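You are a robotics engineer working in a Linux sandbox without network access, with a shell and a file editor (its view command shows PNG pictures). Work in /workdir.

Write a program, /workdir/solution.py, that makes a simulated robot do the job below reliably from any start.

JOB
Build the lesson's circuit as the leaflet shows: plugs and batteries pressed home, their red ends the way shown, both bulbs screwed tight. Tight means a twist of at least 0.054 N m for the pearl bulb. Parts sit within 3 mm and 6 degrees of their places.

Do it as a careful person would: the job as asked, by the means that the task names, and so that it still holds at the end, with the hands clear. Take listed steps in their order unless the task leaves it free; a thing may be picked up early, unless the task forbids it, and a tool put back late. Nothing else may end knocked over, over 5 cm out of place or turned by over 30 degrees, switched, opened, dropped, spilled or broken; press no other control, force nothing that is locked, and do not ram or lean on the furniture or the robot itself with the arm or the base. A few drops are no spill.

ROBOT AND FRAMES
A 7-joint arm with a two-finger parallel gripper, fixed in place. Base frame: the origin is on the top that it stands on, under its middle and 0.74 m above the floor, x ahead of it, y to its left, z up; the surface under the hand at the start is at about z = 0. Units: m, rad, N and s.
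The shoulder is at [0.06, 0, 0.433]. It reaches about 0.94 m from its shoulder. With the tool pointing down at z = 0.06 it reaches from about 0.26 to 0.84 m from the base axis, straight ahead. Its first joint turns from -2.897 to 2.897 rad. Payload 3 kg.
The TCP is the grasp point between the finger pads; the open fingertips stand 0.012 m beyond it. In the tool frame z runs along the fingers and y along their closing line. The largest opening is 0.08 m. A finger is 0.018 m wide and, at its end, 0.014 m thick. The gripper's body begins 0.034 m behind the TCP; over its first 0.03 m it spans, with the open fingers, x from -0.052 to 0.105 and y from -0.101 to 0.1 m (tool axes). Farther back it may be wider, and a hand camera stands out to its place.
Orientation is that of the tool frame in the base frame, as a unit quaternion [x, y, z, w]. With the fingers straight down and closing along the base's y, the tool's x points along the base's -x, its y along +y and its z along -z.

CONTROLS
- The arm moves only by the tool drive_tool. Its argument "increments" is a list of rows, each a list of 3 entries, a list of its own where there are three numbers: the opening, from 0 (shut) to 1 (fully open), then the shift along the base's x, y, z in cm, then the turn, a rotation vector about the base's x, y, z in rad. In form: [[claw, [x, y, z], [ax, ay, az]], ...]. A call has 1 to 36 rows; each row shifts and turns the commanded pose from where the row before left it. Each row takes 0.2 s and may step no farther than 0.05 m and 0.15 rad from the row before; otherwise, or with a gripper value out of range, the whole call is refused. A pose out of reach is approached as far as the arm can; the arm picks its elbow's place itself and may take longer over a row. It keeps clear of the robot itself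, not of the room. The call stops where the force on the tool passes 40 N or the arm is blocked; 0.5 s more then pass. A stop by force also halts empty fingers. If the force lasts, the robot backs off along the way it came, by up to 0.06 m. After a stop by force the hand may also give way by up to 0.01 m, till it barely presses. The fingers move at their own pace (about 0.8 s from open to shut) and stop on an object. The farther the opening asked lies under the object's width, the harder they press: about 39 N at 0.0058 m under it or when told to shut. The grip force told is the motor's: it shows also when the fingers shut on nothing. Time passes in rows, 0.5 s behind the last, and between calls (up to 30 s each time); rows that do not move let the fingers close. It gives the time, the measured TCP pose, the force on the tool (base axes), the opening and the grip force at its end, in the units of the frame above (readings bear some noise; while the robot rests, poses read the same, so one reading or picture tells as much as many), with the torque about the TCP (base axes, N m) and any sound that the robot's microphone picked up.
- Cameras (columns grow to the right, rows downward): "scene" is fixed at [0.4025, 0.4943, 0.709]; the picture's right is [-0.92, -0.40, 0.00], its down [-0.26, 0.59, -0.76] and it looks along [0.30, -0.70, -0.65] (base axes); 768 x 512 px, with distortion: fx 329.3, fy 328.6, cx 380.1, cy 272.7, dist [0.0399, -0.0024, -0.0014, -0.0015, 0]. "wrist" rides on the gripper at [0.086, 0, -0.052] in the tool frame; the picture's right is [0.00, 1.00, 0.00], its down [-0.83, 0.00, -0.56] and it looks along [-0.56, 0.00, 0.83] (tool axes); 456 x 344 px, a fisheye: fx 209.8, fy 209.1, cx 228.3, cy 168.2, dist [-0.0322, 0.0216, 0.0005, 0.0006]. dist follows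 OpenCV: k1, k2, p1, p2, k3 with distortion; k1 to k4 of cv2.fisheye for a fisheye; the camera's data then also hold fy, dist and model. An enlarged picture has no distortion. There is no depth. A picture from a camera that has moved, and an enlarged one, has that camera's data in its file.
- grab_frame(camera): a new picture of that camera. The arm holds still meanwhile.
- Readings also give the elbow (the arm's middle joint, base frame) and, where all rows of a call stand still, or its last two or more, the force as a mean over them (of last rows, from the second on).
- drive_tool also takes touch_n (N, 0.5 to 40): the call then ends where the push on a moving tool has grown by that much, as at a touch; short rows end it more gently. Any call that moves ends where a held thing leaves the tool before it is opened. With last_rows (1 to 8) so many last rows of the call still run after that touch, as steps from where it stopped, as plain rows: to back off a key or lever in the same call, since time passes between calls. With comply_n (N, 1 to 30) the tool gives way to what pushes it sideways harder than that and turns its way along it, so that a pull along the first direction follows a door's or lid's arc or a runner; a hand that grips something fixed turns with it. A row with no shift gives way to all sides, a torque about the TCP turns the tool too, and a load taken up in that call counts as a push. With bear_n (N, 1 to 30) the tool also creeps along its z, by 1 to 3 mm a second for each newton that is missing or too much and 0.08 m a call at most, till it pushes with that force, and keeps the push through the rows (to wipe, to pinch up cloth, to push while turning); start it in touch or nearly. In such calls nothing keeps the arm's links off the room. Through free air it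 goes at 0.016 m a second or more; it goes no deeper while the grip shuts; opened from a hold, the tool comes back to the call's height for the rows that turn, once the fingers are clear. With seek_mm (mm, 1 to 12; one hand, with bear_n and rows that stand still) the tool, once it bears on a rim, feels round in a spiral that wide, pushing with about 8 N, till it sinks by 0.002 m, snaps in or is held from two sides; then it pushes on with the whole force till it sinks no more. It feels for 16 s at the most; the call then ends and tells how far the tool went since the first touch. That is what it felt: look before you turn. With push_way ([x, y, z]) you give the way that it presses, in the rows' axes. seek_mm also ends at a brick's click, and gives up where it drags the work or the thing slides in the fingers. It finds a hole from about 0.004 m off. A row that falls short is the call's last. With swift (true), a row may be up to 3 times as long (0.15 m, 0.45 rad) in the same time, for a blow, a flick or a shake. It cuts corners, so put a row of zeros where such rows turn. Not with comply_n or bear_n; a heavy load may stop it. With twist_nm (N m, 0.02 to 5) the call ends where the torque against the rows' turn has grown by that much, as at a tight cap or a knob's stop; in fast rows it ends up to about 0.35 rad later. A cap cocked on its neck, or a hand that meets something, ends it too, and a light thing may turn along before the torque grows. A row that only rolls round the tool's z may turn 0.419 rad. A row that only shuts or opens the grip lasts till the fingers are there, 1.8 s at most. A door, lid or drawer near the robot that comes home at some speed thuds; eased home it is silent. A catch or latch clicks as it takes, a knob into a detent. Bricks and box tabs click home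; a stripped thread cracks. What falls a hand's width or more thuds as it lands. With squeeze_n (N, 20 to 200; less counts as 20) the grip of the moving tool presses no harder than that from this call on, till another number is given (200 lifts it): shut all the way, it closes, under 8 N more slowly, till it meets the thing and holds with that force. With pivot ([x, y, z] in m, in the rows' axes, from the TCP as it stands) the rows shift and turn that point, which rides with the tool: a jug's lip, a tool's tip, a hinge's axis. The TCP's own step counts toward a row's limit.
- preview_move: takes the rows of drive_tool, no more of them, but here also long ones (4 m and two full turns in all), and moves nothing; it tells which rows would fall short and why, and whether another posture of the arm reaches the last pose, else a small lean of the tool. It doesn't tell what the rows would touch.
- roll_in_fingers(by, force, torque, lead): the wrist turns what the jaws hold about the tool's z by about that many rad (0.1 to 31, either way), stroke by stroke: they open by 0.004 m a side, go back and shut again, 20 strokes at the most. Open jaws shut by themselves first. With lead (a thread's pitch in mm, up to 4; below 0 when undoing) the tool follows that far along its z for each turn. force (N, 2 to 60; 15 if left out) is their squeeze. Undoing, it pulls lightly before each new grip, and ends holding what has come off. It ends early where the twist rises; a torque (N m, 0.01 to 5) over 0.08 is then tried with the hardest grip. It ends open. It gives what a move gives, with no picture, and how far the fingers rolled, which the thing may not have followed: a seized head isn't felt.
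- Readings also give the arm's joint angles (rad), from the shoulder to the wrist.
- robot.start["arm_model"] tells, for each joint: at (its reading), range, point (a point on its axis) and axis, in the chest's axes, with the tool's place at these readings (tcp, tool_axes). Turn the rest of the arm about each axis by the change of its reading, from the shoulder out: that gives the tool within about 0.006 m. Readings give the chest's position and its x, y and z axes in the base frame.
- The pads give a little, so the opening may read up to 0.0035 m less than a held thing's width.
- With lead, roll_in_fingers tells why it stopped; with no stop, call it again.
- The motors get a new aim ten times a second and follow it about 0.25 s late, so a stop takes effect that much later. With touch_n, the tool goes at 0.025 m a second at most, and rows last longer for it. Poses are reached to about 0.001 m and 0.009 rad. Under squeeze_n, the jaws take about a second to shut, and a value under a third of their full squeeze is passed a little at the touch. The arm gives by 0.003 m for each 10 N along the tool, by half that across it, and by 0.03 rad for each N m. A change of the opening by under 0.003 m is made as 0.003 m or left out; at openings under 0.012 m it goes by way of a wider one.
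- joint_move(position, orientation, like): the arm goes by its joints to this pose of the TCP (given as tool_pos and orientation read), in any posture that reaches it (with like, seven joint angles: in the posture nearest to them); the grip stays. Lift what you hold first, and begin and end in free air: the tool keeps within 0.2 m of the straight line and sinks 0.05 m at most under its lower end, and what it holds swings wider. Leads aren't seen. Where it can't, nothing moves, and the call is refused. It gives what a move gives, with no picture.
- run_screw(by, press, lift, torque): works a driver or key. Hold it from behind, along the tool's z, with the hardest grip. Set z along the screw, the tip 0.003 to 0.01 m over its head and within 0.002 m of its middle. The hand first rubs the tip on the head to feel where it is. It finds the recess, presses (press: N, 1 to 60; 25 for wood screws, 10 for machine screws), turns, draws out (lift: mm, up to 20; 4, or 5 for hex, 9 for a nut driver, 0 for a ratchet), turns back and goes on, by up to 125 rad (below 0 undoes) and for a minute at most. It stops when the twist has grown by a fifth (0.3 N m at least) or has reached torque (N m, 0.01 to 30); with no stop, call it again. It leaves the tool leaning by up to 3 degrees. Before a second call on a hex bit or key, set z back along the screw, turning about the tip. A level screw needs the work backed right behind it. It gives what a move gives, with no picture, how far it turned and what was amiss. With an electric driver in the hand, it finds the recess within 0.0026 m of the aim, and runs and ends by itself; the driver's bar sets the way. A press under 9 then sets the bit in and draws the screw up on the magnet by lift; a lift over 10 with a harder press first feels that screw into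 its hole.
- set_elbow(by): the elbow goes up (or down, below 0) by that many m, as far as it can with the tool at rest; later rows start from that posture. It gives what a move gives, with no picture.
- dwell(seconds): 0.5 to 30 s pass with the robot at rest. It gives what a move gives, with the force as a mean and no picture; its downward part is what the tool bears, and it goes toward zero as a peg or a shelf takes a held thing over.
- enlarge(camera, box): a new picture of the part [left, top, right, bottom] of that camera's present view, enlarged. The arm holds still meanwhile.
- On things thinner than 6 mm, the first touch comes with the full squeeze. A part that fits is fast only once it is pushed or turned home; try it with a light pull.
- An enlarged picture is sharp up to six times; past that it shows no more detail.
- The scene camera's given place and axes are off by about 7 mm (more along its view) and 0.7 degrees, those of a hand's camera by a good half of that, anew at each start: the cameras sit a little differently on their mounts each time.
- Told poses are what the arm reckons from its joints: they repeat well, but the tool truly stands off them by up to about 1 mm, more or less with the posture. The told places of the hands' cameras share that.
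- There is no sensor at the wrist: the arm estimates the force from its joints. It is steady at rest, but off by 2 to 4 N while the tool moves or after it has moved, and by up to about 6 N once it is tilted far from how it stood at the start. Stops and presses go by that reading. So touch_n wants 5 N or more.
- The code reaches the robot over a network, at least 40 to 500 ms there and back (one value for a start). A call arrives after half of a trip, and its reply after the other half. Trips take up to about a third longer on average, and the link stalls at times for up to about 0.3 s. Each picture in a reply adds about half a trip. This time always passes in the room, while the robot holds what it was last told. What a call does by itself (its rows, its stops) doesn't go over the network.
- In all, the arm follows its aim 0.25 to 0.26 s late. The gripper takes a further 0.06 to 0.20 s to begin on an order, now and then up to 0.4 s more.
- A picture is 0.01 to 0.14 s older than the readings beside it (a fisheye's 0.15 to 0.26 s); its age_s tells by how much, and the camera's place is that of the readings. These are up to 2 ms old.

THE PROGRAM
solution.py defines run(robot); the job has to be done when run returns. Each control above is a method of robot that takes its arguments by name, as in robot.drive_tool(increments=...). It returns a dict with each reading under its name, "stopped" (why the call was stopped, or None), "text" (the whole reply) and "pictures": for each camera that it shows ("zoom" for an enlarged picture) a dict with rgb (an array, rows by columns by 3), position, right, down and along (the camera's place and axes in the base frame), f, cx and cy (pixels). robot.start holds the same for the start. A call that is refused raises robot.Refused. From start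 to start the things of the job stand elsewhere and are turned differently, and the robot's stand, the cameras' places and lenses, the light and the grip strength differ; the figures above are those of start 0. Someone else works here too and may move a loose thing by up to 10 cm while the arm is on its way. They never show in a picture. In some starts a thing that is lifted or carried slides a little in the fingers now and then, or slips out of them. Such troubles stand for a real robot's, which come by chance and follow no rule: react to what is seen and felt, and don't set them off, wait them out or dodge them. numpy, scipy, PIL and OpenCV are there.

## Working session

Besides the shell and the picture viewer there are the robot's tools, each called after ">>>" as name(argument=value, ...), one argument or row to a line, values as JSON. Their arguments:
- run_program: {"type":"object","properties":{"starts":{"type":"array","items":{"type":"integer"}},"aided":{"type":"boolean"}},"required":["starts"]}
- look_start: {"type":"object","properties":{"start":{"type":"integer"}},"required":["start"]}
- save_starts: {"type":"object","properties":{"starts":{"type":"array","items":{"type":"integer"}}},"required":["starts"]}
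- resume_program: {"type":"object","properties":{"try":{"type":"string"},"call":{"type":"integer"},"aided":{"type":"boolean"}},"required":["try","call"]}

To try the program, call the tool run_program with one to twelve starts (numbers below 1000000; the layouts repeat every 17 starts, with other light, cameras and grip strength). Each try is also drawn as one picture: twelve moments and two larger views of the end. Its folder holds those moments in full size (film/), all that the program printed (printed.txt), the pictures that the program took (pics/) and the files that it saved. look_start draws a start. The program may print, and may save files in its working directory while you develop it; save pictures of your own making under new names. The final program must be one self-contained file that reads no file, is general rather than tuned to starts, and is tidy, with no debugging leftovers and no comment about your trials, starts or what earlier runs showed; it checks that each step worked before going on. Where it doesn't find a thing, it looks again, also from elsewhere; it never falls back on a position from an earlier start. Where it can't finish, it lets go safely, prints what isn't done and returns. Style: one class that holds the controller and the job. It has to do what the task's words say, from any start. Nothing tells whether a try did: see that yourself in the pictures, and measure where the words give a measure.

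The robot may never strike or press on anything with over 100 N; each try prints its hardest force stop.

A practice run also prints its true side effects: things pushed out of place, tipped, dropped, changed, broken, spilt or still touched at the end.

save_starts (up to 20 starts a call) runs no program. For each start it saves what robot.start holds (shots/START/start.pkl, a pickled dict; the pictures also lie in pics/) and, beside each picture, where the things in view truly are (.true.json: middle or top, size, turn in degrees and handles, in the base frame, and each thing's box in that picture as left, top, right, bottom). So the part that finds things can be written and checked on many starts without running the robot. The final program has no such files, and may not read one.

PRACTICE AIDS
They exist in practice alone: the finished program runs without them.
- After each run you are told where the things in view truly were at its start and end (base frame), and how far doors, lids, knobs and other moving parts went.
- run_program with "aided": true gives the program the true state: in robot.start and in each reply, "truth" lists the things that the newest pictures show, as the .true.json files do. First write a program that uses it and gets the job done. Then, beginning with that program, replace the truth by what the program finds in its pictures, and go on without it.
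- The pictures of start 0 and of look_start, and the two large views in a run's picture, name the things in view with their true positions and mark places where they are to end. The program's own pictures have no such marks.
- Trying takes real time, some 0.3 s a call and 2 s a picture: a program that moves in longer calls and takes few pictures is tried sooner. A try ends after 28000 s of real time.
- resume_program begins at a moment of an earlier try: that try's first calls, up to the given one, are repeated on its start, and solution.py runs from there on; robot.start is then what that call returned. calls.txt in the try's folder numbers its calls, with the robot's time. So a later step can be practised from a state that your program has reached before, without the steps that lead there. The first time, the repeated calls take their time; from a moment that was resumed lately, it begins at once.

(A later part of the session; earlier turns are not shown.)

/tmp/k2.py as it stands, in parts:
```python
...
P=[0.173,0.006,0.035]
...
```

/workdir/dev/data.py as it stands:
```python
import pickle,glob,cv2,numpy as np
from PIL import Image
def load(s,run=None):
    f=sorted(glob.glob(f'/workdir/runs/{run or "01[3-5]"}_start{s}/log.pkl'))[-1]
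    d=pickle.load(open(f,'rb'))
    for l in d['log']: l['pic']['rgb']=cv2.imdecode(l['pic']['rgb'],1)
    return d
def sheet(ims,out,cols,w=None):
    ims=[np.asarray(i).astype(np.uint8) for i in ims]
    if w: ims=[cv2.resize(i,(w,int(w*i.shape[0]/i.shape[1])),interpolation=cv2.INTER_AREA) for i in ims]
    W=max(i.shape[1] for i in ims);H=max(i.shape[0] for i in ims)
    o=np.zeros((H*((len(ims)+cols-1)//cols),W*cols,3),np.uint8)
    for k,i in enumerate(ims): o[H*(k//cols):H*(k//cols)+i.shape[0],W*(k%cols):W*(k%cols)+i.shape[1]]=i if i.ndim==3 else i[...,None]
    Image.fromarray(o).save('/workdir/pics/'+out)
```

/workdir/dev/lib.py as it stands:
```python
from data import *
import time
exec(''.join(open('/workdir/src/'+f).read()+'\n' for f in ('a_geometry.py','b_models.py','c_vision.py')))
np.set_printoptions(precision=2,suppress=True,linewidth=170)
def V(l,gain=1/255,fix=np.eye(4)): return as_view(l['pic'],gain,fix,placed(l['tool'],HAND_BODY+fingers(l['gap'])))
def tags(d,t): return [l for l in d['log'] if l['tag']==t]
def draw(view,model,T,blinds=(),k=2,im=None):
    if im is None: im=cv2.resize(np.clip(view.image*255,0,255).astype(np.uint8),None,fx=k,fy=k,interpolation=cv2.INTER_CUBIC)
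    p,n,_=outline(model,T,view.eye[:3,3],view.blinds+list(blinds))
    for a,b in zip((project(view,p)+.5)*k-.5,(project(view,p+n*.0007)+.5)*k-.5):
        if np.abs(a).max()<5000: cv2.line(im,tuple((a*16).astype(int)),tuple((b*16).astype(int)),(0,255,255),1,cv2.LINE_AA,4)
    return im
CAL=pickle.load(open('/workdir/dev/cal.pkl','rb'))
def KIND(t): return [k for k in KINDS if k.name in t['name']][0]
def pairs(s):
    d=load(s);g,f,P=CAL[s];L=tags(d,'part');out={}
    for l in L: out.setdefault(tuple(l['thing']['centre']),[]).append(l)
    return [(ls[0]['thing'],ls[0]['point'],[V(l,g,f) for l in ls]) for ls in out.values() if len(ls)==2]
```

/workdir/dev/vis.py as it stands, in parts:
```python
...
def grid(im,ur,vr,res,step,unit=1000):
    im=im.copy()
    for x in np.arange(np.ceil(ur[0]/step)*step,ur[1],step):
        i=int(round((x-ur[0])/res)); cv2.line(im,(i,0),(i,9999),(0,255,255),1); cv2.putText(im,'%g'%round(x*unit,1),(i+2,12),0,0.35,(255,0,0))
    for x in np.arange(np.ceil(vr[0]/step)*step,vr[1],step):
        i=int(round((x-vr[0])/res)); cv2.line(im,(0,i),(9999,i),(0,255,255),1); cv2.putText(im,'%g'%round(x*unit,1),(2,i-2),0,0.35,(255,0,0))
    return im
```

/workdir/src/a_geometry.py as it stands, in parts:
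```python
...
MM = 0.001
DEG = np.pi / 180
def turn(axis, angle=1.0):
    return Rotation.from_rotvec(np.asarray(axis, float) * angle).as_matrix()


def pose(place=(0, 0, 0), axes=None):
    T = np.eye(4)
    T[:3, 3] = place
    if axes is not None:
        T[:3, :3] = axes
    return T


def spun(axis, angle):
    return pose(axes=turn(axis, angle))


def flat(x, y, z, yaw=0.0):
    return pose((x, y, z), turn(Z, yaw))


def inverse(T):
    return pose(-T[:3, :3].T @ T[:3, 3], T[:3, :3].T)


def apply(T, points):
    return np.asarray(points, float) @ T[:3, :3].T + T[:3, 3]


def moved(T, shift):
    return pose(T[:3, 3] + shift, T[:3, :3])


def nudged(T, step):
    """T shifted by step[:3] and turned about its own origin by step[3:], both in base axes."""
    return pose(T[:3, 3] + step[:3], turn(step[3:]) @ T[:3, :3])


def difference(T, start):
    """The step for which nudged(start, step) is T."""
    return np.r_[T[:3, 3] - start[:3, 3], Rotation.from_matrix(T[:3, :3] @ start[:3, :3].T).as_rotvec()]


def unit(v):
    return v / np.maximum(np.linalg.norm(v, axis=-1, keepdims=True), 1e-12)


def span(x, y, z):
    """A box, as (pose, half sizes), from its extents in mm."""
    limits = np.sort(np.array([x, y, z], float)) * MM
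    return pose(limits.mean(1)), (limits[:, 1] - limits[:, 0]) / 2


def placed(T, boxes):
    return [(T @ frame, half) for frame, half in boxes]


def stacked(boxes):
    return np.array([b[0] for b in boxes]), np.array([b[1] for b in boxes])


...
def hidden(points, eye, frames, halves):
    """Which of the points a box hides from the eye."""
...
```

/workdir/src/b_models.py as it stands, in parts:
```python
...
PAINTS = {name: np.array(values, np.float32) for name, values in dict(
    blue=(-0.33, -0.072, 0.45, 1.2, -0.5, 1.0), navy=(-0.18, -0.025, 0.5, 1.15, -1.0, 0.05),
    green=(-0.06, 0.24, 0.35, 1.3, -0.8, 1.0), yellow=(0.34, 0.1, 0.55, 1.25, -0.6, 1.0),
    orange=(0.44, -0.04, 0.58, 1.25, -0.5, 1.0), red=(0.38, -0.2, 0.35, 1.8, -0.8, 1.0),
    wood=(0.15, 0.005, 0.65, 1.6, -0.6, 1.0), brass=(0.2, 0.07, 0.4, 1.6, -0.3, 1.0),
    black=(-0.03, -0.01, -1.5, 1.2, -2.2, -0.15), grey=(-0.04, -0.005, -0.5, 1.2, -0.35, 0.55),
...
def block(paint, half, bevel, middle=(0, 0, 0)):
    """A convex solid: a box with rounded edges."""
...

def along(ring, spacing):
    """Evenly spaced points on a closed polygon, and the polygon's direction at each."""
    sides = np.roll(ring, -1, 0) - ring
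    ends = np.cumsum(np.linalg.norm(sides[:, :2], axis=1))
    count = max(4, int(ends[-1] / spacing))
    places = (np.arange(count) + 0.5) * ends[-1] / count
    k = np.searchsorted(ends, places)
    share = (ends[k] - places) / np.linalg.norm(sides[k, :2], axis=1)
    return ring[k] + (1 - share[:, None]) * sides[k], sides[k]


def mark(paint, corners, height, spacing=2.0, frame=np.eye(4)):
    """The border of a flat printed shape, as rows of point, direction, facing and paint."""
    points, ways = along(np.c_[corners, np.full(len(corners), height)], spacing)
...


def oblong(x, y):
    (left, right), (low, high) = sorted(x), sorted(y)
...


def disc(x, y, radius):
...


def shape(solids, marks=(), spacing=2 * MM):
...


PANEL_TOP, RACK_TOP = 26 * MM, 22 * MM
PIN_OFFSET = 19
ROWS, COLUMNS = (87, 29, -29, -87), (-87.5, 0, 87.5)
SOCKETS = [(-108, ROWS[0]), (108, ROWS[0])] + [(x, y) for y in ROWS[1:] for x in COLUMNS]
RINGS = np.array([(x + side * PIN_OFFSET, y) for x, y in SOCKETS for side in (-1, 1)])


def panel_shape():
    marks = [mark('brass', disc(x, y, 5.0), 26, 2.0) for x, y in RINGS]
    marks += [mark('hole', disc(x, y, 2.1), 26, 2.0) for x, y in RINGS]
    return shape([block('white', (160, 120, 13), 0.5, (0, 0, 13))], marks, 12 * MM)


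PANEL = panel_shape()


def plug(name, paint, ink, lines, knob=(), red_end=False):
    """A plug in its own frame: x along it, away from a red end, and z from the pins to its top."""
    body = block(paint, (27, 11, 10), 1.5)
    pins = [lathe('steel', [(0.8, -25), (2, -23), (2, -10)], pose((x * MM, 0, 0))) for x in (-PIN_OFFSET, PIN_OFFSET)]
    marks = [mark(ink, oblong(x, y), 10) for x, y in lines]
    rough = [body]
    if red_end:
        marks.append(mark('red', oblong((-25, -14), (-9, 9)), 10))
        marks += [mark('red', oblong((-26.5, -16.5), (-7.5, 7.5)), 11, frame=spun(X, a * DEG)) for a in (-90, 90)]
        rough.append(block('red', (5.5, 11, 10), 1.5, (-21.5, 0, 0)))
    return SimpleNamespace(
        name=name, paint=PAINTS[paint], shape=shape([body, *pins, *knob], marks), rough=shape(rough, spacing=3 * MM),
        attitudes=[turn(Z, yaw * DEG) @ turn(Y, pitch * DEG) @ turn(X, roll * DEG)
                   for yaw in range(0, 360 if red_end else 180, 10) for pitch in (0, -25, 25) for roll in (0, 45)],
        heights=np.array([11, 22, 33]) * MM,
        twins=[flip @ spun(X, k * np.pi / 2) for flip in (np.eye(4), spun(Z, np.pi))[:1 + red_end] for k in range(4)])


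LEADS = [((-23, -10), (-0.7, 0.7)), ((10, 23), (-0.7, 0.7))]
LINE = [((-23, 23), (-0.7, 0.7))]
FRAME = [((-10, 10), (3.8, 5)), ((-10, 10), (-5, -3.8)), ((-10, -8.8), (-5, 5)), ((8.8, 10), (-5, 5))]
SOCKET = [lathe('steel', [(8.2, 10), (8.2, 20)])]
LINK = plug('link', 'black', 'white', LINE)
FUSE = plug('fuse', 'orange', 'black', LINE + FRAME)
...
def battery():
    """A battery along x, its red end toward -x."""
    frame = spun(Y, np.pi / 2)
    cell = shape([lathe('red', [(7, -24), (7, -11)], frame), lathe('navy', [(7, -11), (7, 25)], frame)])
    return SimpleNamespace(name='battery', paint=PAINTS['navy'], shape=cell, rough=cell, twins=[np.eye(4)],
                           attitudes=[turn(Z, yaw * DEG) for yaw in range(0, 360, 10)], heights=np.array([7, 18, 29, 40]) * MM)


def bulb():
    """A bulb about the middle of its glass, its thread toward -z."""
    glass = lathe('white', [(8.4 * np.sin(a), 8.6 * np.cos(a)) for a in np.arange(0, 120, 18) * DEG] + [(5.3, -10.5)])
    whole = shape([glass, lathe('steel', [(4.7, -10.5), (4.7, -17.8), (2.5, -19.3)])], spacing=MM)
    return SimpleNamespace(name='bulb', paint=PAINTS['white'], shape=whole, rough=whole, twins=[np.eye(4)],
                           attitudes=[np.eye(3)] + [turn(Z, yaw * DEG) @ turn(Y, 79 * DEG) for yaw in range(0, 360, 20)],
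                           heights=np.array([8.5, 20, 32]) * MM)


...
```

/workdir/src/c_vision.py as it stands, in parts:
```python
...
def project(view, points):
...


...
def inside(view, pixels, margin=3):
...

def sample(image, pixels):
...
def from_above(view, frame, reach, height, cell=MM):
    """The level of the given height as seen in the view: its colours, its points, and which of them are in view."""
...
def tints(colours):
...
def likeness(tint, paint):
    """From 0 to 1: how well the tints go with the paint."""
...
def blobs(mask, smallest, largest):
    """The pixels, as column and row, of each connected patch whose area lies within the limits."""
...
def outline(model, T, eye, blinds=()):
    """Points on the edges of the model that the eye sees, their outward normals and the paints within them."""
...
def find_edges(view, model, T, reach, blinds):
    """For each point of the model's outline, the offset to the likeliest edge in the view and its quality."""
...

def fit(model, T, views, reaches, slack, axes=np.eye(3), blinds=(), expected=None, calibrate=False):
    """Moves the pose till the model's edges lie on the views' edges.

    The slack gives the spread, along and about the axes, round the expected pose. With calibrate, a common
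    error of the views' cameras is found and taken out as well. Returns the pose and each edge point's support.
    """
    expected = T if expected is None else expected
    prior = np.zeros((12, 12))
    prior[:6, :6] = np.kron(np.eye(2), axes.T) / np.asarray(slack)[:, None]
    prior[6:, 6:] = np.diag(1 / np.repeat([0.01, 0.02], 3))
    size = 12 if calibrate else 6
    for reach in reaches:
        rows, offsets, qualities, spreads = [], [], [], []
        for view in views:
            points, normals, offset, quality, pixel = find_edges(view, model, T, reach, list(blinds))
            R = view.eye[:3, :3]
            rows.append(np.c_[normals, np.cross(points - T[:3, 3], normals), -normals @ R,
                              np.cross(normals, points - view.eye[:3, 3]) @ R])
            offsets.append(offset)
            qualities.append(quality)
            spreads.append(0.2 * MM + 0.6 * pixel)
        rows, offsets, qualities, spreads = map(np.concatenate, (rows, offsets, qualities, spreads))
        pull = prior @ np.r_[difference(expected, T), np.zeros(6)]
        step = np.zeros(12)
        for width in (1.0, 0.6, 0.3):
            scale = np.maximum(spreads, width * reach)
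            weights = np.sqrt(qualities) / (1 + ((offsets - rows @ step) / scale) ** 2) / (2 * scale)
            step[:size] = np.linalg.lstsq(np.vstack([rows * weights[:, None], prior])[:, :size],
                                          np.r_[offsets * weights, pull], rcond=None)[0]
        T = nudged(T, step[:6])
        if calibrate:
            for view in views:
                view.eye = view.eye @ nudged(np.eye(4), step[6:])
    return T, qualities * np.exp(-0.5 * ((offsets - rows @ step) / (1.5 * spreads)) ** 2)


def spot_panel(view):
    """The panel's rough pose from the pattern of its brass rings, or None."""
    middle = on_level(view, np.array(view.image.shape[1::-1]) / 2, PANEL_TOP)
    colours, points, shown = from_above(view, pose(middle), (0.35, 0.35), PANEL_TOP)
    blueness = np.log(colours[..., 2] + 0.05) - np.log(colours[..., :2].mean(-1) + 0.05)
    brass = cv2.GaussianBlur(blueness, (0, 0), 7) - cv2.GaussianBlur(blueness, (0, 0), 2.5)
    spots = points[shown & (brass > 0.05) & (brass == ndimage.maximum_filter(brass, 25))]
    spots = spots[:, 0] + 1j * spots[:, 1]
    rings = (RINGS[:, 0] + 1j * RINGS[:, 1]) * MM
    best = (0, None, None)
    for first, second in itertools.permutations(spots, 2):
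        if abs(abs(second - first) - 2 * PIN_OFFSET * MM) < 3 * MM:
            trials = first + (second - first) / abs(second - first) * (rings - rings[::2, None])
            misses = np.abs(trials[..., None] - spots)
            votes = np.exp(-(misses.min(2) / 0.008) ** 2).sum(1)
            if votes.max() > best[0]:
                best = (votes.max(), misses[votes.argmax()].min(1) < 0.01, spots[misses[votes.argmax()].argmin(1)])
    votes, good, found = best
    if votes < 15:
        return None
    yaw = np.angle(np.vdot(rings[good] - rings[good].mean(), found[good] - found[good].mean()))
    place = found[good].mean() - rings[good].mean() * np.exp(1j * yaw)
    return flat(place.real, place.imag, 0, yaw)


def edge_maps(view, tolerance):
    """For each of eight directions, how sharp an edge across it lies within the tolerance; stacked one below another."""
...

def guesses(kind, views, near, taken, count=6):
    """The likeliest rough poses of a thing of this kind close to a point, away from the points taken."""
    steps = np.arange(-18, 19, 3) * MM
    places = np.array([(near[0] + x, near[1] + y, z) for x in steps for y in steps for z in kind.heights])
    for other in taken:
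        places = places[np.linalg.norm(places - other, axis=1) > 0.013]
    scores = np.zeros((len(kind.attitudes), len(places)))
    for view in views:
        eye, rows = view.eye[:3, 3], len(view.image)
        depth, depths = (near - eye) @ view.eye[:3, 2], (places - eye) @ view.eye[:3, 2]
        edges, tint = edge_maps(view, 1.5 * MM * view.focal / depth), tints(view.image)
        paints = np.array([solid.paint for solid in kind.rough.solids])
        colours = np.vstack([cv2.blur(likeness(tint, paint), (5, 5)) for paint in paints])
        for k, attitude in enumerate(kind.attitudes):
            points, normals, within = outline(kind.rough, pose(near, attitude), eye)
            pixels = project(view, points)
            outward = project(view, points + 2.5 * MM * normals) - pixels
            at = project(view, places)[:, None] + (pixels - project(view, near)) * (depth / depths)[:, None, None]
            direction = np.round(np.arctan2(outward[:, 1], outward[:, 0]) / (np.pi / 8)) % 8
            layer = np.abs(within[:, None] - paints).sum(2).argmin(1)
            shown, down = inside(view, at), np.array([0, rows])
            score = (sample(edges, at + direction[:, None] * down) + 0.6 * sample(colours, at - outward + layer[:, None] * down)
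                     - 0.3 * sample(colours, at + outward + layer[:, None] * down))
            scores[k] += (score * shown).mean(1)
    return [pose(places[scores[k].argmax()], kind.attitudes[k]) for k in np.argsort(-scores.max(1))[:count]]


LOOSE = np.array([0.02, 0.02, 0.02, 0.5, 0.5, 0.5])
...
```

View /workdir/pics/a.png

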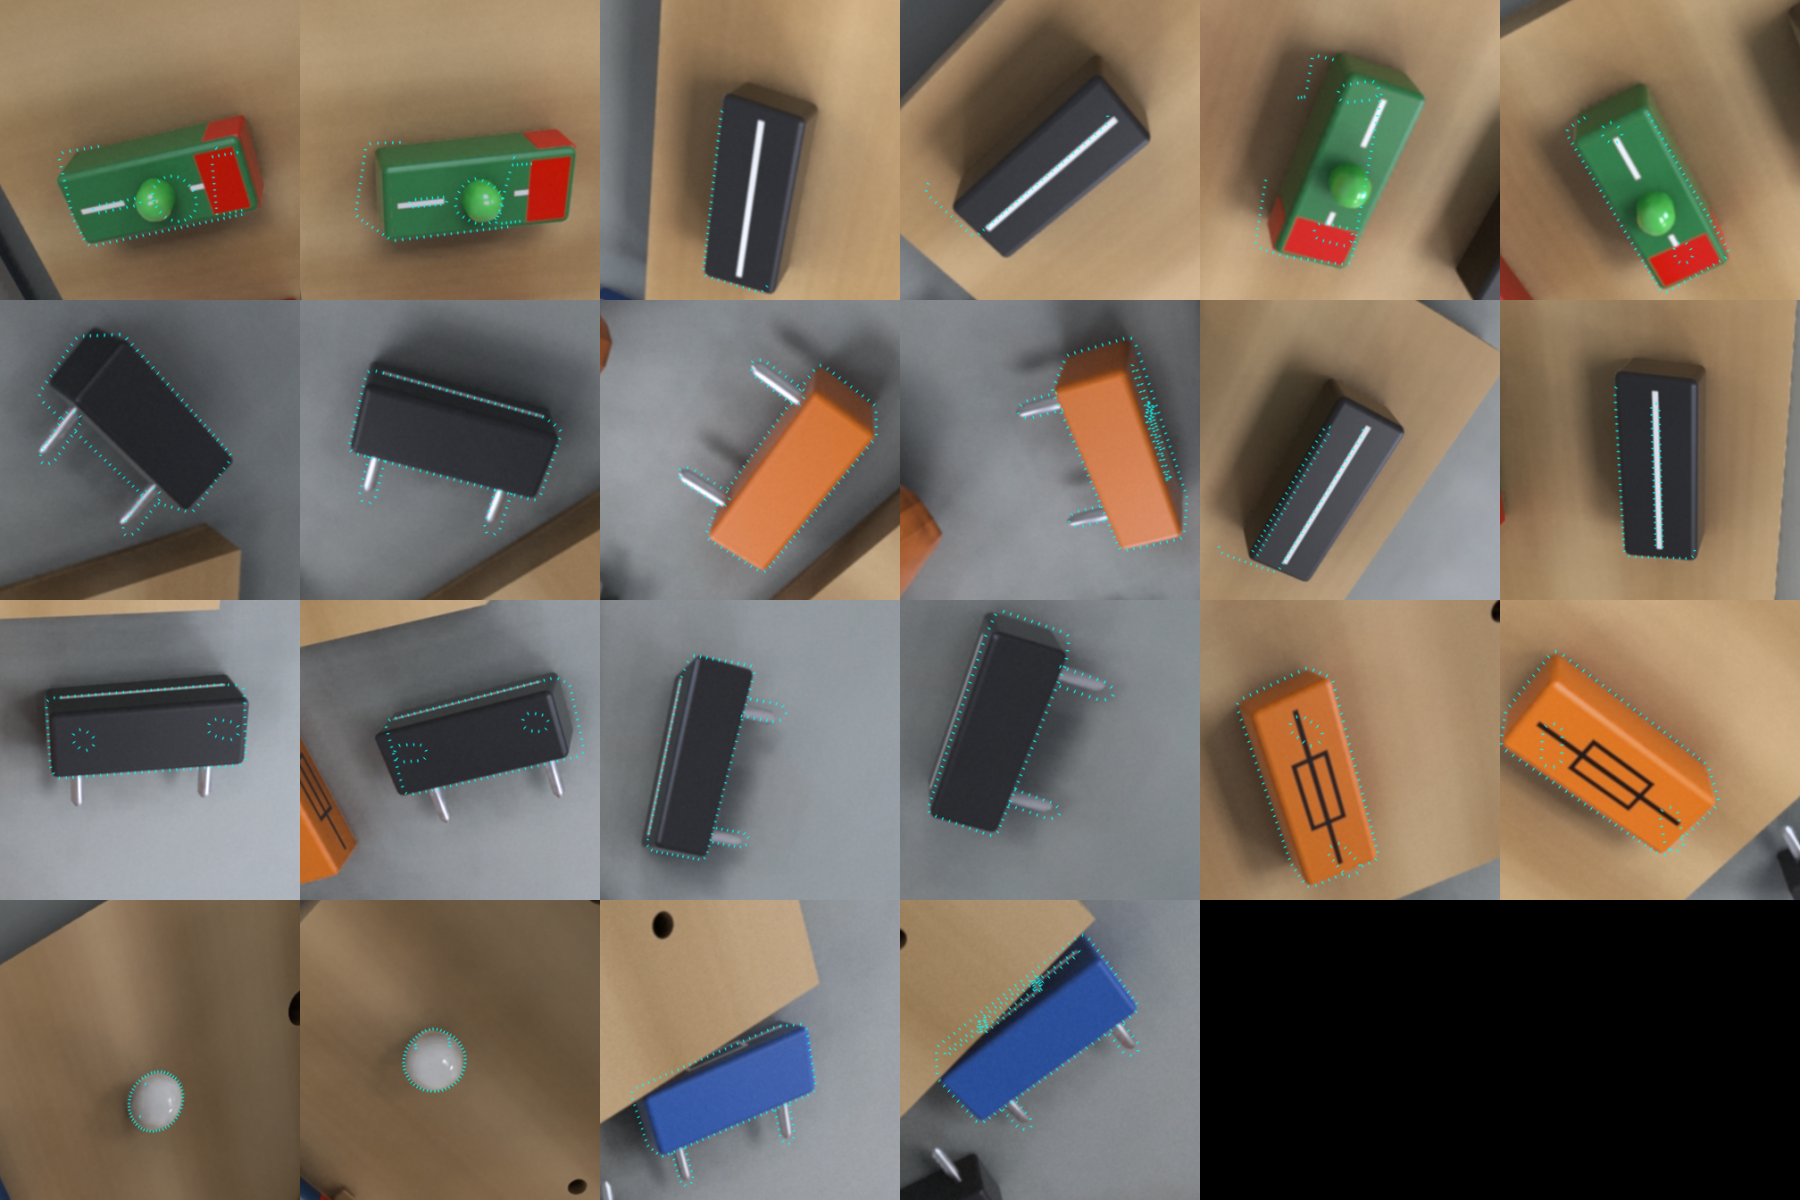

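```bash
cd /workdir/dev && cat > t4.py <<'E'
from lib import *
from vis import grid
acc={}
for s in range(17):
    d=load(s);g,f,P=CAL[s];o=[]
    for n,l in zip((-1,-1,1,1),tags(d,'zone')):
        v=V(l,g,f);F=P@flat(n*.32,0,0)
        c,pts,sh=from_above(v,F,(.2,.22),.022)
        m=cv2.morphologyEx(((likeness(tints(c),PAINTS['wood'])>.5)&sh).astype(np.uint8),cv2.MORPH_OPEN,np.ones((7,7)))
        b=max(blobs(m,1,1e9),key=len)
        (x,y),(w,h),a=cv2.minAreaRect(b.astype('f'))
        if a>45: a-=90;w,h=h,w
        o.append(np.round([x-200+n*320,y-220,w,h,a]).astype(int).tolist())
        R=F@flat((x-200)*MM,(y-220)*MM,0,a*DEG)
        acc.setdefault(n,[]).append(from_above(v,R,(.11,.15),.022,.0004)[0])
    print(s,*o)
ims=[]
for n in acc:
    im=np.clip(np.median(acc[n],0)*300,0,255).astype(np.uint8); g=grid(im,(-.11,.11),(-.15,.15),.0004,.02); ims.append((im*.7+g*.3))
sheet(ims,'a.png',2)
E
python3 t4.py
```

```text
0 [-285, -5, 202, 262, 1] [-285, -5, 203, 262, 1] [295, 8, 202, 262, 1] [296, 8, 205, 262, 1]
1 [-291, -30, 206, 264, 3] [-291, -31, 205, 262, 3] [294, -2, 204, 263, 2] [296, -1, 210, 263, 2]
2 [-282, -31, 203, 261, 1] [-281, -31, 204, 261, 1] [299, -18, 204, 262, 1] [302, -18, 209, 262, 1]
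3 [-292, -15, 203, 262, 6] [-291, -18, 204, 268, 6] [286, 47, 206, 263, 6] [286, 47, 203, 261, 6]
4 [-285, -7, 202, 262, -1] [-285, -7, 202, 261, -1] [289, 4, 207, 262, 1] [289, 4, 208, 262, 1]
5 [-301, -29, 203, 263, 1] [-302, -29, 202, 262, 1] [279, -22, 204, 262, 1] [279, -22, 205, 262, 1]
6 [-290, 60, 204, 263, -3] [-290, 59, 207, 262, -3] [296, 14, 204, 263, -7] [298, 14, 210, 263, -7]
7 [-281, 0, 203, 262, 3] [-282, 0, 203, 262, 3] [295, 15, 205, 263, -11] [295, 16, 202, 262, -11]
8 [-280, 14, 202, 261, 0] [-280, 14, 204, 261, 0] [301, 17, 204, 263, 0] [301, 18, 203, 262, 0]
9 [-283, -15, 202, 262, -2] [-283, -14, 202, 262, -2] [296, -38, 203, 263, -2] [298, -38, 209, 264, -2]
10 [-289, -26, 203, 262, 6] [-289, -26, 203, 261, 6] [290, 35, 206, 263, 6] [291, 35, 210, 263, 7]
11 [-289, -19, 202, 261, 0] [-291, -19, 203, 262, 0] [285, -10, 202, 262, 0] [285, -10, 204, 262, 0]
12 [-292, 3, 204, 262, -4] [-292, 2, 203, 263, -4] [303, -44, 203, 262, -8] [305, -45, 205, 262, -8]
13 [-280, -18, 202, 262, -2] [-281, -18, 201, 261, -2] [292, -31, 204, 262, 1] [291, -30, 202, 262, 1]
14 [-290, -19, 204, 262, 5] [-290, -20, 203, 262, 5] [290, 29, 203, 263, 5] [290, 29, 205, 263, 5]
15 [-278, 1, 202, 262, 0] [-279, 1, 203, 262, 0] [302, 6, 203, 261, 0] [302, 6, 203, 261, 0]
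16 [-294, -34, 203, 263, 2] [-294, -33, 203, 261, 2] [282, -11, 205, 263, 2] [284, -11, 210, 263, 2]
```

View /workdir/pics/a.png

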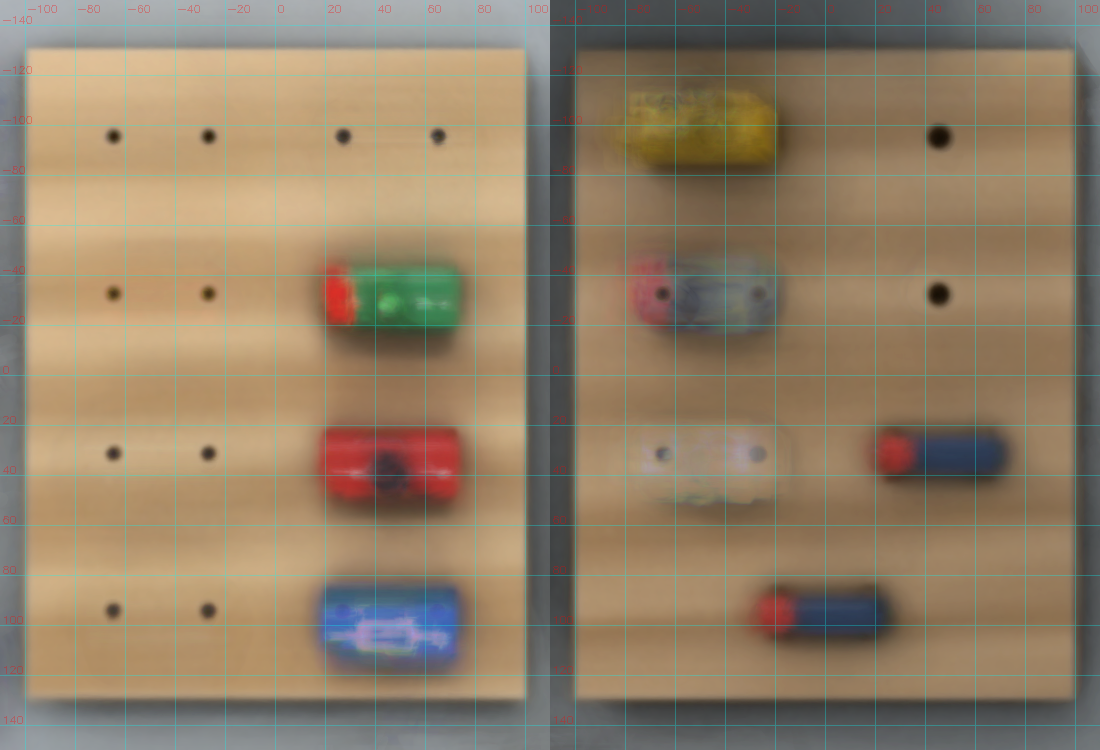

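```bash
cd /workdir/dev && cat > t5.py <<'E'
from lib import *
from vis import grid
from scipy.optimize import minimize
def face(v,T,ur,vr,res=.001):
    U,W=np.meshgrid(np.arange(*ur,res),np.arange(*vr,res))
    return sample(v.image,project(v,apply(T,np.dstack([U,0*U,W]))))
ims=[]
for s in (6,10,15,2):
    d=load(s);g,f,P=CAL[s]
    t=[t for t in d['truth'] if 'leaflet' in t['name']]
    F=flat(*t[0]['centre'][:2],0,t[0]['yaw']*DEG) if t else P@flat(0,.24,0)
    vs=[V(l,g,f) for l in tags(d,'leaflet')[:2]]
    def T(x): return F@flat(0,x[0]*MM,0,x[2]*DEG)@spun(X,-x[1]*DEG)
    def c(x):
        a,b=[face(v,T(x),(-.1,.1),(.01,.16)).mean(2) for v in vs]
        a=cv2.GaussianBlur(a,(0,0),1.5);b=cv2.GaussianBlur(b,(0,0),1.5)
        return -np.corrcoef(a.ravel(),b.ravel())[0,1]
    x=min(([y,l,0] for y in range(-120,-60,4) for l in range(10,50,4)),key=c)
    x=minimize(c,np.array(x)+.5,method='Powell').x; print(s,x,c(x),apply(inverse(P),T(x)[:3,3])*1000)
    if s in(6,10): ims.append(grid(np.clip(face(vs[0],T(x),(-.25,.25),(-.04,.36),.0007)*255,0,255).astype(np.uint8),(-.25,.25),(-.04,.36),.0007,.04))
sheet(ims,'a.png',2)
# heights of ring parts vs outline
parts={'brass':shape([], [mark('brass', disc(x, y, 5.0), 26, 2.0) for x, y in RINGS]),'hole':shape([], [mark('hole', disc(x, y, 2.1), 26, 2.0) for x, y in RINGS]),
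 'edge':shape([block('white', (160, 120, 13), 0.5, (0, 0, 13))],[],4*MM),
 'trace':shape([], [mark('black', oblong((a,b),(y-.7,y+.7)), 26, 2.0) for y in ROWS[1:] for a,b in ((-62,-26),(26,62),(-144,-113),(113,144))])}
out={n:[] for n in parts}
for s in (0,2,3,6,7,9,10,12,13,14,15):
    d=load(s);g,f,P=CAL[s];vs=[V(l,g,f) for l in tags(d,'panel')]
    for n,m in parts.items():
        T,q=fit(m,P,vs,np.array([1,.7,.5,.5])*MM,LOOSE)
        off=np.concatenate([find_edges(v,m,T,.0005,[])[2] for v in vs[1:3]])
        out[n].append(np.r_[(inverse(P)@T)[:3,3]*1000,np.median(off)*1000,q.mean()])
for n in out: print(n,np.mean(out[n],0),np.std(out[n],0))
E
python3 t5.py
```

```text
6 [-110.86   35.7     1.64] -0.890364571232478 [ -0.28 188.31   0.01]
10 [-99.13  30.4   -0.04] -0.9725452214447138 [-22.37 158.16  -0.23]
15 [-98.9   30.21  -0.16] -0.9570792151781096 [ 35.85 168.17   0.02]
2 [-101.44   30.47   -0.34] -0.9580365033129771 [  0.   138.56  -0.  ]
brass [ 0.03 -0.02  0.26  0.02  0.9 ] [0.01 0.01 0.03 0.02 0.01]
hole [-0.08 -0.08 -0.52 -0.2   0.7 ] [0.03 0.02 0.08 0.03 0.06]
edge [-0.07  0.02 -0.18 -0.04  0.98] [0.11 0.03 0.03 0.04 0.01]
trace [-1.35 -0.09 -0.03  0.29  0.54] [0.61 0.06 0.17 0.02 0.05]
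```

```bash
cd /workdir && python3 - <<'E'
s=open('src/b_models.py').read()
a=s.index("PANEL_TOP, RACK_TOP"); b=s.index("def plug(name")
s=s[:a]+'''PANEL_TOP, RACK_TOP = 26 * MM, 22 * MM
PIN_OFFSET = 19
ROWS, COLUMNS = (87, 29, -29, -87), (-87.5, 0, 87.5)
SOCKETS = [(-108, ROWS[0]), (108, ROWS[0])] + [(x, y) for y in ROWS[1:] for x in COLUMNS]
HOLDERS = [(-35, ROWS[0]), (35, ROWS[0])]
RINGS = np.array([(x + side * PIN_OFFSET, y) for x, y in SOCKETS for side in (-1, 1)])


def panel_model():
    marks = [mark('brass', disc(x, y, 5), 26.5) for x, y in RINGS]
    traces = [((a, b), (y - 1, y + 1)) for y in ROWS[1:] for a, b in ((-63, -24), (24, 63), (-146, -112), (112, 146))]
    traces += [((x - 1, x + 1), (-88, 88)) for x in (-147, 147)]
    marks += [mark('black', oblong(x, y), 26.2, 6) for x, y in traces]
    holders = [span((x + side * 16, x + side * 22), (y - 13, y + 13), (26, 42)) for x, y in HOLDERS for side in (-1, 1)]
    holders += [span((x + side * 26, x + side * 32), (y - 12, y + 12), (26, 42)) for x, y in HOLDERS for side in (-1, 1)]
    return SimpleNamespace(shape=shape([block('white', (160, 120, 13), 0.5, (0, 0, 13))], marks, 6 * MM),
                           boxes=[span((-160, 160), (-120, 120), (0, 26)), *holders], top=PANEL_TOP, sockets=SOCKETS)


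def rack_model(sockets, bulb_holes=(), cradles=()):
    marks = [mark('hole', disc(x + side * PIN_OFFSET, y, 2.8), 22, 1.2) for x, y in sockets for side in (-1, 1)]
    marks += [mark('hole', disc(x, y, 5), 22, 1.5) for x, y in bulb_holes]
    posts = [span((x + side * 16, x + side * 23), (y - 13, y + 13), (22, 28)) for x, y in cradles for side in (-1, 1)]
    return SimpleNamespace(shape=shape([block('wood', (100, 130, 11), 0.5, (0, 0, 11))], marks, 6 * MM),
                           boxes=[span((-100, 100), (-130, 130), (0, 22)), *posts], top=RACK_TOP, sockets=sockets)


PANEL = panel_model()
RACKS = [rack_model([(x, y) for x in (-46, 46) for y in (-95, -31.7, 31.7, 95)]),
         rack_model([(-46, -95), (-46, -31.7), (-46, 31.7)], [(46, -95), (46, -31.7)], [(46, 31.7), (0, 95)])]

# The leaflet, from the middle of its foot; the walls and the lab stand, from the panel.
LEAFLET_LEAN = spun(X, -30 * DEG)
LEAFLET_BOXES = placed(LEAFLET_LEAN, [span((-215, 215), (-1, 40), (0, 310))])
SURROUNDINGS = [span((-2000, 2000), (340, 1000), (0, 2000)), span((760, 1000), (-2000, 2000), (0, 2000)),
                span((570, 760), (190, 340), (0, 600))]


'''+s[b:]
s=s.replace('''        attitudes=[turn(Z, yaw * DEG) @ turn(Y, pitch * DEG) @ turn(X, roll * DEG)
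                   for yaw in range(0, 360 if red_end else 180, 10) for pitch in (0, -25, 25) for roll in (0, 45)],
        heights=np.array([11, 22, 33]) * MM,
''','''        attitudes=[turn(Z, yaw * DEG) @ turn(Y, pitch * DEG) @ turn(X, roll * DEG)
                   for yaw in range(0, 360 if red_end else 180, 10) for pitch in (0, -25, 25) for roll in (0, 45)],
        rests=[(Y, 0, 11), (-Y, 0, 11), (Z, 0, 10), (-Z, 0, 10)],
        boxes=[span((-27, 27), (-11, 11), (-10, 10))] + [bounds(solid) for solid in (*knob, *pins)],
''')
s=s.replace('''heights=np.array([7, 18, 29, 40]) * MM)''','''rests=[(X, 90, 7.2)],
                           boxes=[span((-25, 25), (-7, 7), (-7, 7))])''')
s=s.replace('''heights=np.array([8.5, 20, 32]) * MM)''','''rests=[(Z, 79, 8.3), (Z, 0, 10.3)],
                           boxes=[span((-7.5, 7.5), (-7.5, 7.5), (-8, 8)), span((-4.5, 4.5), (-4.5, 4.5), (-19, -8))])''')
s=s.replace('''def along(ring''','''def bounds(solid):
    return span(*np.c_[solid.points.min(0), solid.points.max(0)] / MM)


def along(ring''')
open('src/b_models.py','w').write(s)

s=open('src/c_vision.py').read()
a=s.index("def fit(model"); b=s.index("def spot_panel")
s=s[:a]+'''def fit(model, T, views, reaches, slack, axes=np.eye(3), blinds=(), expected=None, calibrate=False):
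    """Moves the pose till the model's edges lie on the views' edges; returns it and each edge point's support.

    The slack is the spread, along and about the axes, round the expected pose. Several views may each be off a
    little. With calibrate, the error that their cameras have in common is found and taken out of them.
    """
    expected = T if expected is None else expected
    wobble = 0.5 * MM if len(views) > 1 else 1e-6
    prior = np.diag(1 / np.r_[slack, np.repeat([0.01, 0.02] if calibrate else [1e-6, 1e-6], 3), [wobble] * 3 * len(views)])
    prior[:6, :6] = prior[:6, :6] @ np.kron(np.eye(2), axes.T)
    shifts = np.zeros((len(views), 3))
    for reach in np.multiply(reaches, MM):
        found = []
        for k, view in enumerate(views):
            seen, R = moved(T, shifts[k]), view.eye[:3, :3]
            points, normals, offsets, qualities, pixel = find_edges(view, model, seen, reach, list(blinds))
            rows = np.c_[normals, np.cross(points - seen[:3, 3], normals), -normals @ R,
                         np.cross(normals, points - view.eye[:3, 3]) @ R, np.kron(np.eye(len(views))[k], normals)]
            found.append((rows, offsets, qualities, 0.2 * MM + 0.6 * pixel))
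        rows, offsets, qualities, spreads = map(np.concatenate, zip(*found))
        pull = prior @ np.r_[difference(expected, T), np.zeros(6), -shifts.ravel()]
        step = np.zeros(len(prior))
        for width in (1.0, 0.6, 0.3):
            scale = np.maximum(spreads, width * reach)
            weights = np.sqrt(qualities) / (1 + ((offsets - rows @ step) / scale) ** 2) / (2 * scale)
            system = np.vstack([rows * weights[:, None], prior])
            step = np.linalg.solve(system.T @ system, system.T @ np.r_[offsets * weights, pull])
        T, shifts = nudged(T, step[:6]), shifts + step[12:].reshape(-1, 3)
        for view in views if calibrate else ():
            view.eye = view.eye @ nudged(np.eye(4), step[6:12])
    return T, qualities * np.exp(-0.5 * ((offsets - rows @ step) / (1.5 * spreads)) ** 2)


def merit(found):
    return (found[1] - 0.4).sum()


def agreement(found):
    return found[1].sum() / max(len(found[1]), 40)


LOOSE = (0.02, 0.02, 0.02, 0.5, 0.5, 0.5)
RESTING = (0.02, 0.02, 0.7 * MM, 0.004, 0.004, 0.5)


# ---------------------------------------------------------------- finding things

'''+s[b:]
a=s.index("def guesses(")
s=s[:a]+'''def ground(points, boards):
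    """The height of the table or the board under each point."""
    heights = np.zeros(np.shape(points)[:-1])
    for board in boards:
        over = (np.abs(apply(inverse(board.pose), points)[..., :2]) < board.kind.boxes[0][1][:2]).all(-1)
        heights = np.where(over, board.kind.top, heights)
    return heights


def settled(kind, T, boards):
    """The nearest pose in which the thing rests on what is under it."""
    def tip(rest):
        return np.arccos(np.clip(T[2, :3] @ rest[0], -1, 1)) - rest[1] * DEG
    rest = min(kind.rests, key=lambda rest: abs(tip(rest)))
    axes = turn(unit(np.cross(T[:3, :3] @ rest[0], Z)), tip(rest)) @ T[:3, :3]
    return pose((*T[:2, 3], ground(T[:3, 3], boards) + rest[2] * MM), axes)


def guesses(kind, views, near, boards, taken):
    """The likeliest rough poses of a kind of thing close to a point: those at rest, and any."""
    steps = np.arange(-24, 25, 3) * MM
    lifts = np.tile([0, 11 * MM, -9 * MM], len(steps) ** 2)
    places = np.array([(near[0] + x, near[1] + y, 0) for x in steps for y in steps]).repeat(3, 0)
    places[:, 2] = ground(places, boards) + kind.rests[0][2] * MM + lifts
    free = np.all([places[:, 2] > 5 * MM] + [np.linalg.norm(places - other, axis=1) > 0.013 for other in taken], 0)
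    places, lifts = places[free], lifts[free]
    scores = np.zeros((len(kind.attitudes), len(places)))
    paints = np.array([solid.paint for solid in kind.rough.solids])
    for view in views:
        eye, down = view.eye[:3, 3], np.array([0, len(view.image)])
        depth, depths = (near - eye) @ view.eye[:3, 2], (places - eye) @ view.eye[:3, 2]
        edges, tint = edge_maps(view, 1.5 * MM * view.focal / depth), tints(view.image)
        colours = np.vstack([cv2.blur(likeness(tint, paint), (5, 5)) for paint in paints])
        middles, scales = project(view, places)[:, None], (depth / depths)[:, None, None]
        for k, attitude in enumerate(kind.attitudes):
            points, normals, within = outline(kind.rough, pose(near, attitude), eye)
            pixels = project(view, points)
            outward = project(view, points + 2.5 * MM * normals) - pixels
            at = middles + (pixels - project(view, near)) * scales
            direction = np.round(np.arctan2(outward[:, 1], outward[:, 0]) / (np.pi / 8))[:, None] % 8 * down
            layer = np.abs(within[:, None] - paints).sum(2).argmin(1)[:, None] * down
            score = (sample(edges, at + direction) + 0.6 * sample(colours, at + (layer - outward))
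                     - 0.3 * sample(colours, at + (layer + outward)))
            scores[k] += (score * inside(view, at)).mean(1)
    level = np.array([np.allclose(settled(kind, pose(axes=R), [])[:3, :3], R, atol=0.01) for R in kind.attitudes])
    return [[pose(places[table[k].argmax()], kind.attitudes[k]) for k in np.argsort(-table.max(1))[:4]]
            for table in (scores * level[:, None] * (lifts == 0), scores)]


def locate(kind, views, near, boards, blinds, taken=()):
    """The best fit of a kind of thing close to a point; one at rest is preferred to one that leans."""
    def refine(model, T, reaches, resting):
        start = settled(kind, T, boards) if resting else T
        return fit(model, start, views, reaches, RESTING if resting else LOOSE, blinds=blinds)

    def afloat(found):
        corners = apply(found[0], kind.shape.solids[0].points)
        return (corners[:, 2] - ground(corners, boards)).min() > -4 * MM or kind.shape.solids[0].points[:, 2].min() > -9 * MM

    best = []
    for resting, starts in zip((True, False), guesses(kind, views, near, boards, taken)):
        rough = sorted((refine(kind.rough, T, (3, 2, 1.5, 1), resting) for T in starts), key=merit)
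        starts = [T @ twin for T, _ in rough[-1:] for twin in kind.twins] + [T for T, _ in best]
        best.append(max((refine(kind.shape, T, (2, 1.2, 0.8, 0.5), resting) for T in starts), key=merit))
    return best[1] if merit(best[1]) > merit(best[0]) + 0.12 * abs(merit(best[0])) + 4 else best[0]


def spot_racks(view, frame):
    """Rough poses of the wooden rectangles that the view shows whole."""
    colours, points, shown = from_above(view, frame, (0.3, 0.3), RACK_TOP, 2 * MM)
    wood = cv2.morphologyEx((shown & (likeness(tints(colours), PAINTS['wood']) > 0.5)).astype(np.uint8),
                            cv2.MORPH_OPEN, np.ones((4, 4)))
    found = []
    for blob in blobs(wood, 7000, 16000):
        corners = cv2.boxPoints(cv2.minAreaRect(points[blob[:, 1], blob[:, 0], :2].astype(np.float32)))
        short, long = sorted(np.diff(corners[:3], axis=0), key=np.linalg.norm)
        if np.allclose(np.linalg.norm([short, long], axis=1), (0.2, 0.26), atol=0.025):
            found.append(flat(*corners.mean(0), 0, np.arctan2(short[1], short[0])))
    return found


def spot_leaflet(view, panel):
    """The pose of the leaflet's foot behind the panel: the nearest long line at which the table turns into paper."""
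    best = (0.0, None)
    for yaw in np.arange(-15, 15.1, 0.5) * DEG:
        colours, _, shown = from_above(view, panel @ flat(0, 0.19, 0, yaw), (0.08, 0.07), 0)
        level = np.log(colours.sum(2) + 0.12)
        rise = np.percentile((level[4:] - level[:-4]) * (shown[4:] & shown[:-4]), 30, axis=1)
        rows = np.nonzero(rise > max(0.6 * rise.max(), best[0]))[0]
        if len(rows):
            best = (rise.max(), panel @ flat(0, 0.19, 0, yaw) @ flat(0, rows[0] * MM - 0.069, 0))
    return best[1]


def strangers(view, frame, reach, boards, blinds):
    """What stands out from the table and the boards: a mask of small things, one of bulky ones, and their points."""
    def disk(size):
        return cv2.getStructuringElement(cv2.MORPH_ELLIPSE, (size, size))

    def tidy(mask, *steps):
        for operation, size in steps:
            mask = cv2.morphologyEx(mask.astype(np.uint8), operation, disk(size))
        return mask > 0

    colours, points, shown = from_above(view, frame, reach, RACK_TOP, 2 * MM)
    shown &= ~hidden(points.reshape(-1, 3), view.eye[:3, 3], *stacked(view.blinds + blinds)).reshape(shown.shape)
    tint, heights = tints(colours), ground(points, boards)
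    like = {name: likeness(tint, paint) > 0.5 for name, paint in PAINTS.items()}
    vivid = shown & np.any([like[name] for name in ('blue', 'navy', 'green', 'yellow', 'orange', 'red')], 0) & ~like['wood']
    neutral = shown & (np.hypot(tint[0], tint[1]) < 0.07)
    rim = tidy(heights > 0, (cv2.MORPH_GRADIENT, 5))
    dark = neutral & (cv2.morphologyEx(tint[2], cv2.MORPH_BLACKHAT, disk(25)) > 0.5) & (tint[2] < 0.1)
    pale = neutral & (cv2.morphologyEx(tint[2], cv2.MORPH_TOPHAT, disk(17)) > 0.12)
    bulky = np.zeros_like(vivid)
    for blob in blobs(tidy(vivid, (cv2.MORPH_CLOSE, 3), (cv2.MORPH_OPEN, 3)), 1400, np.inf):
        bulky[blob[:, 1], blob[:, 0]] = True
    mask = vivid | dark | (pale & (heights < PANEL_TOP)) | (neutral & (heights == RACK_TOP) & ~rim)
    return tidy(mask & ~tidy(bulky, (cv2.MORPH_DILATE, 5)), (cv2.MORPH_CLOSE, 3), (cv2.MORPH_OPEN, 4)), bulky, points
'''
open('src/c_vision.py','w').write(s)
E
cd dev && cat > t1.py <<'E'
from lib import *
out={};ims=[]
for s in range(17):
    d=load(s);P=d['panel'];t=time.time()
    c=V(tags(d,'panel')[0]); T=spot_panel(c)
    gain=.7/np.median(from_above(c,T,(.14,.06),PANEL_TOP)[0].reshape(-1,3),0)/255
    vs=[V(l,gain) for l in tags(d,'panel')]
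    e0=vs[0].eye
    T,q=fit(PANEL.shape,T,vs,[6,5,4,3,2,1,.7,.5],[1,1,.0002,.0003,.0003,1],calibrate=True)
    fix=inverse(e0)@vs[0].eye
    B=[SimpleNamespace(kind=PANEL,pose=T)];o=[]
    Zs=[V(l,gain,fix) for l in tags(d,'zone')]
    for side,zs in ((-1,Zs[:2]),(1,Zs[2:])):
        for R in spot_racks(zs[0],T@flat(side*.34,0,0)):
            F=[(k,fit(k.shape,R@spun(Z,a),zs[:1],(4,3,2,1,.7),RESTING)) for k in RACKS for a in (0,np.pi)]
            k,f=max(F,key=lambda x:merit(x[1])); B.append(SimpleNamespace(kind=k,pose=f[0]))
            o.append((RACKS.index(k),np.round(sorted(merit(x[1]) for x in F)[::-1]).tolist(),round(f[0][2,3]*1000,1),round(difference(f[0],T)[5]/DEG)))
    L=[spot_leaflet(v,T) for v in (vs[0],V(tags(d,'leaflet')[0],gain,fix))]
    print(s,difference(T,P)[:2]*1000,'fix',difference(fix,np.eye(4))*1000,o,[None if l is None else (round(apply(inverse(T),l[:3,3])[1]*1000),round(difference(l,T)[5]/DEG)) for l in L])
    out[s]=(gain,fix,T,B,L[1])
pickle.dump(out,open('cal.pkl','wb'))
E
python3 t1.py
```

```text
Traceback (most recent call last):
  File "/workdir/dev/t1.py", line 17, in <module>
    o.append((RACKS.index(k),np.round(sorted(merit(x[1]) for x in F)[::-1]).tolist(),round(f[0][2,3]*1000,1),round(difference(f[0],T)[5]/DEG)))
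              ~~~~~~~~~~~^^^
ValueError: The truth value of an array with more than one element is ambiguous. Use a.any() or a.all()
```

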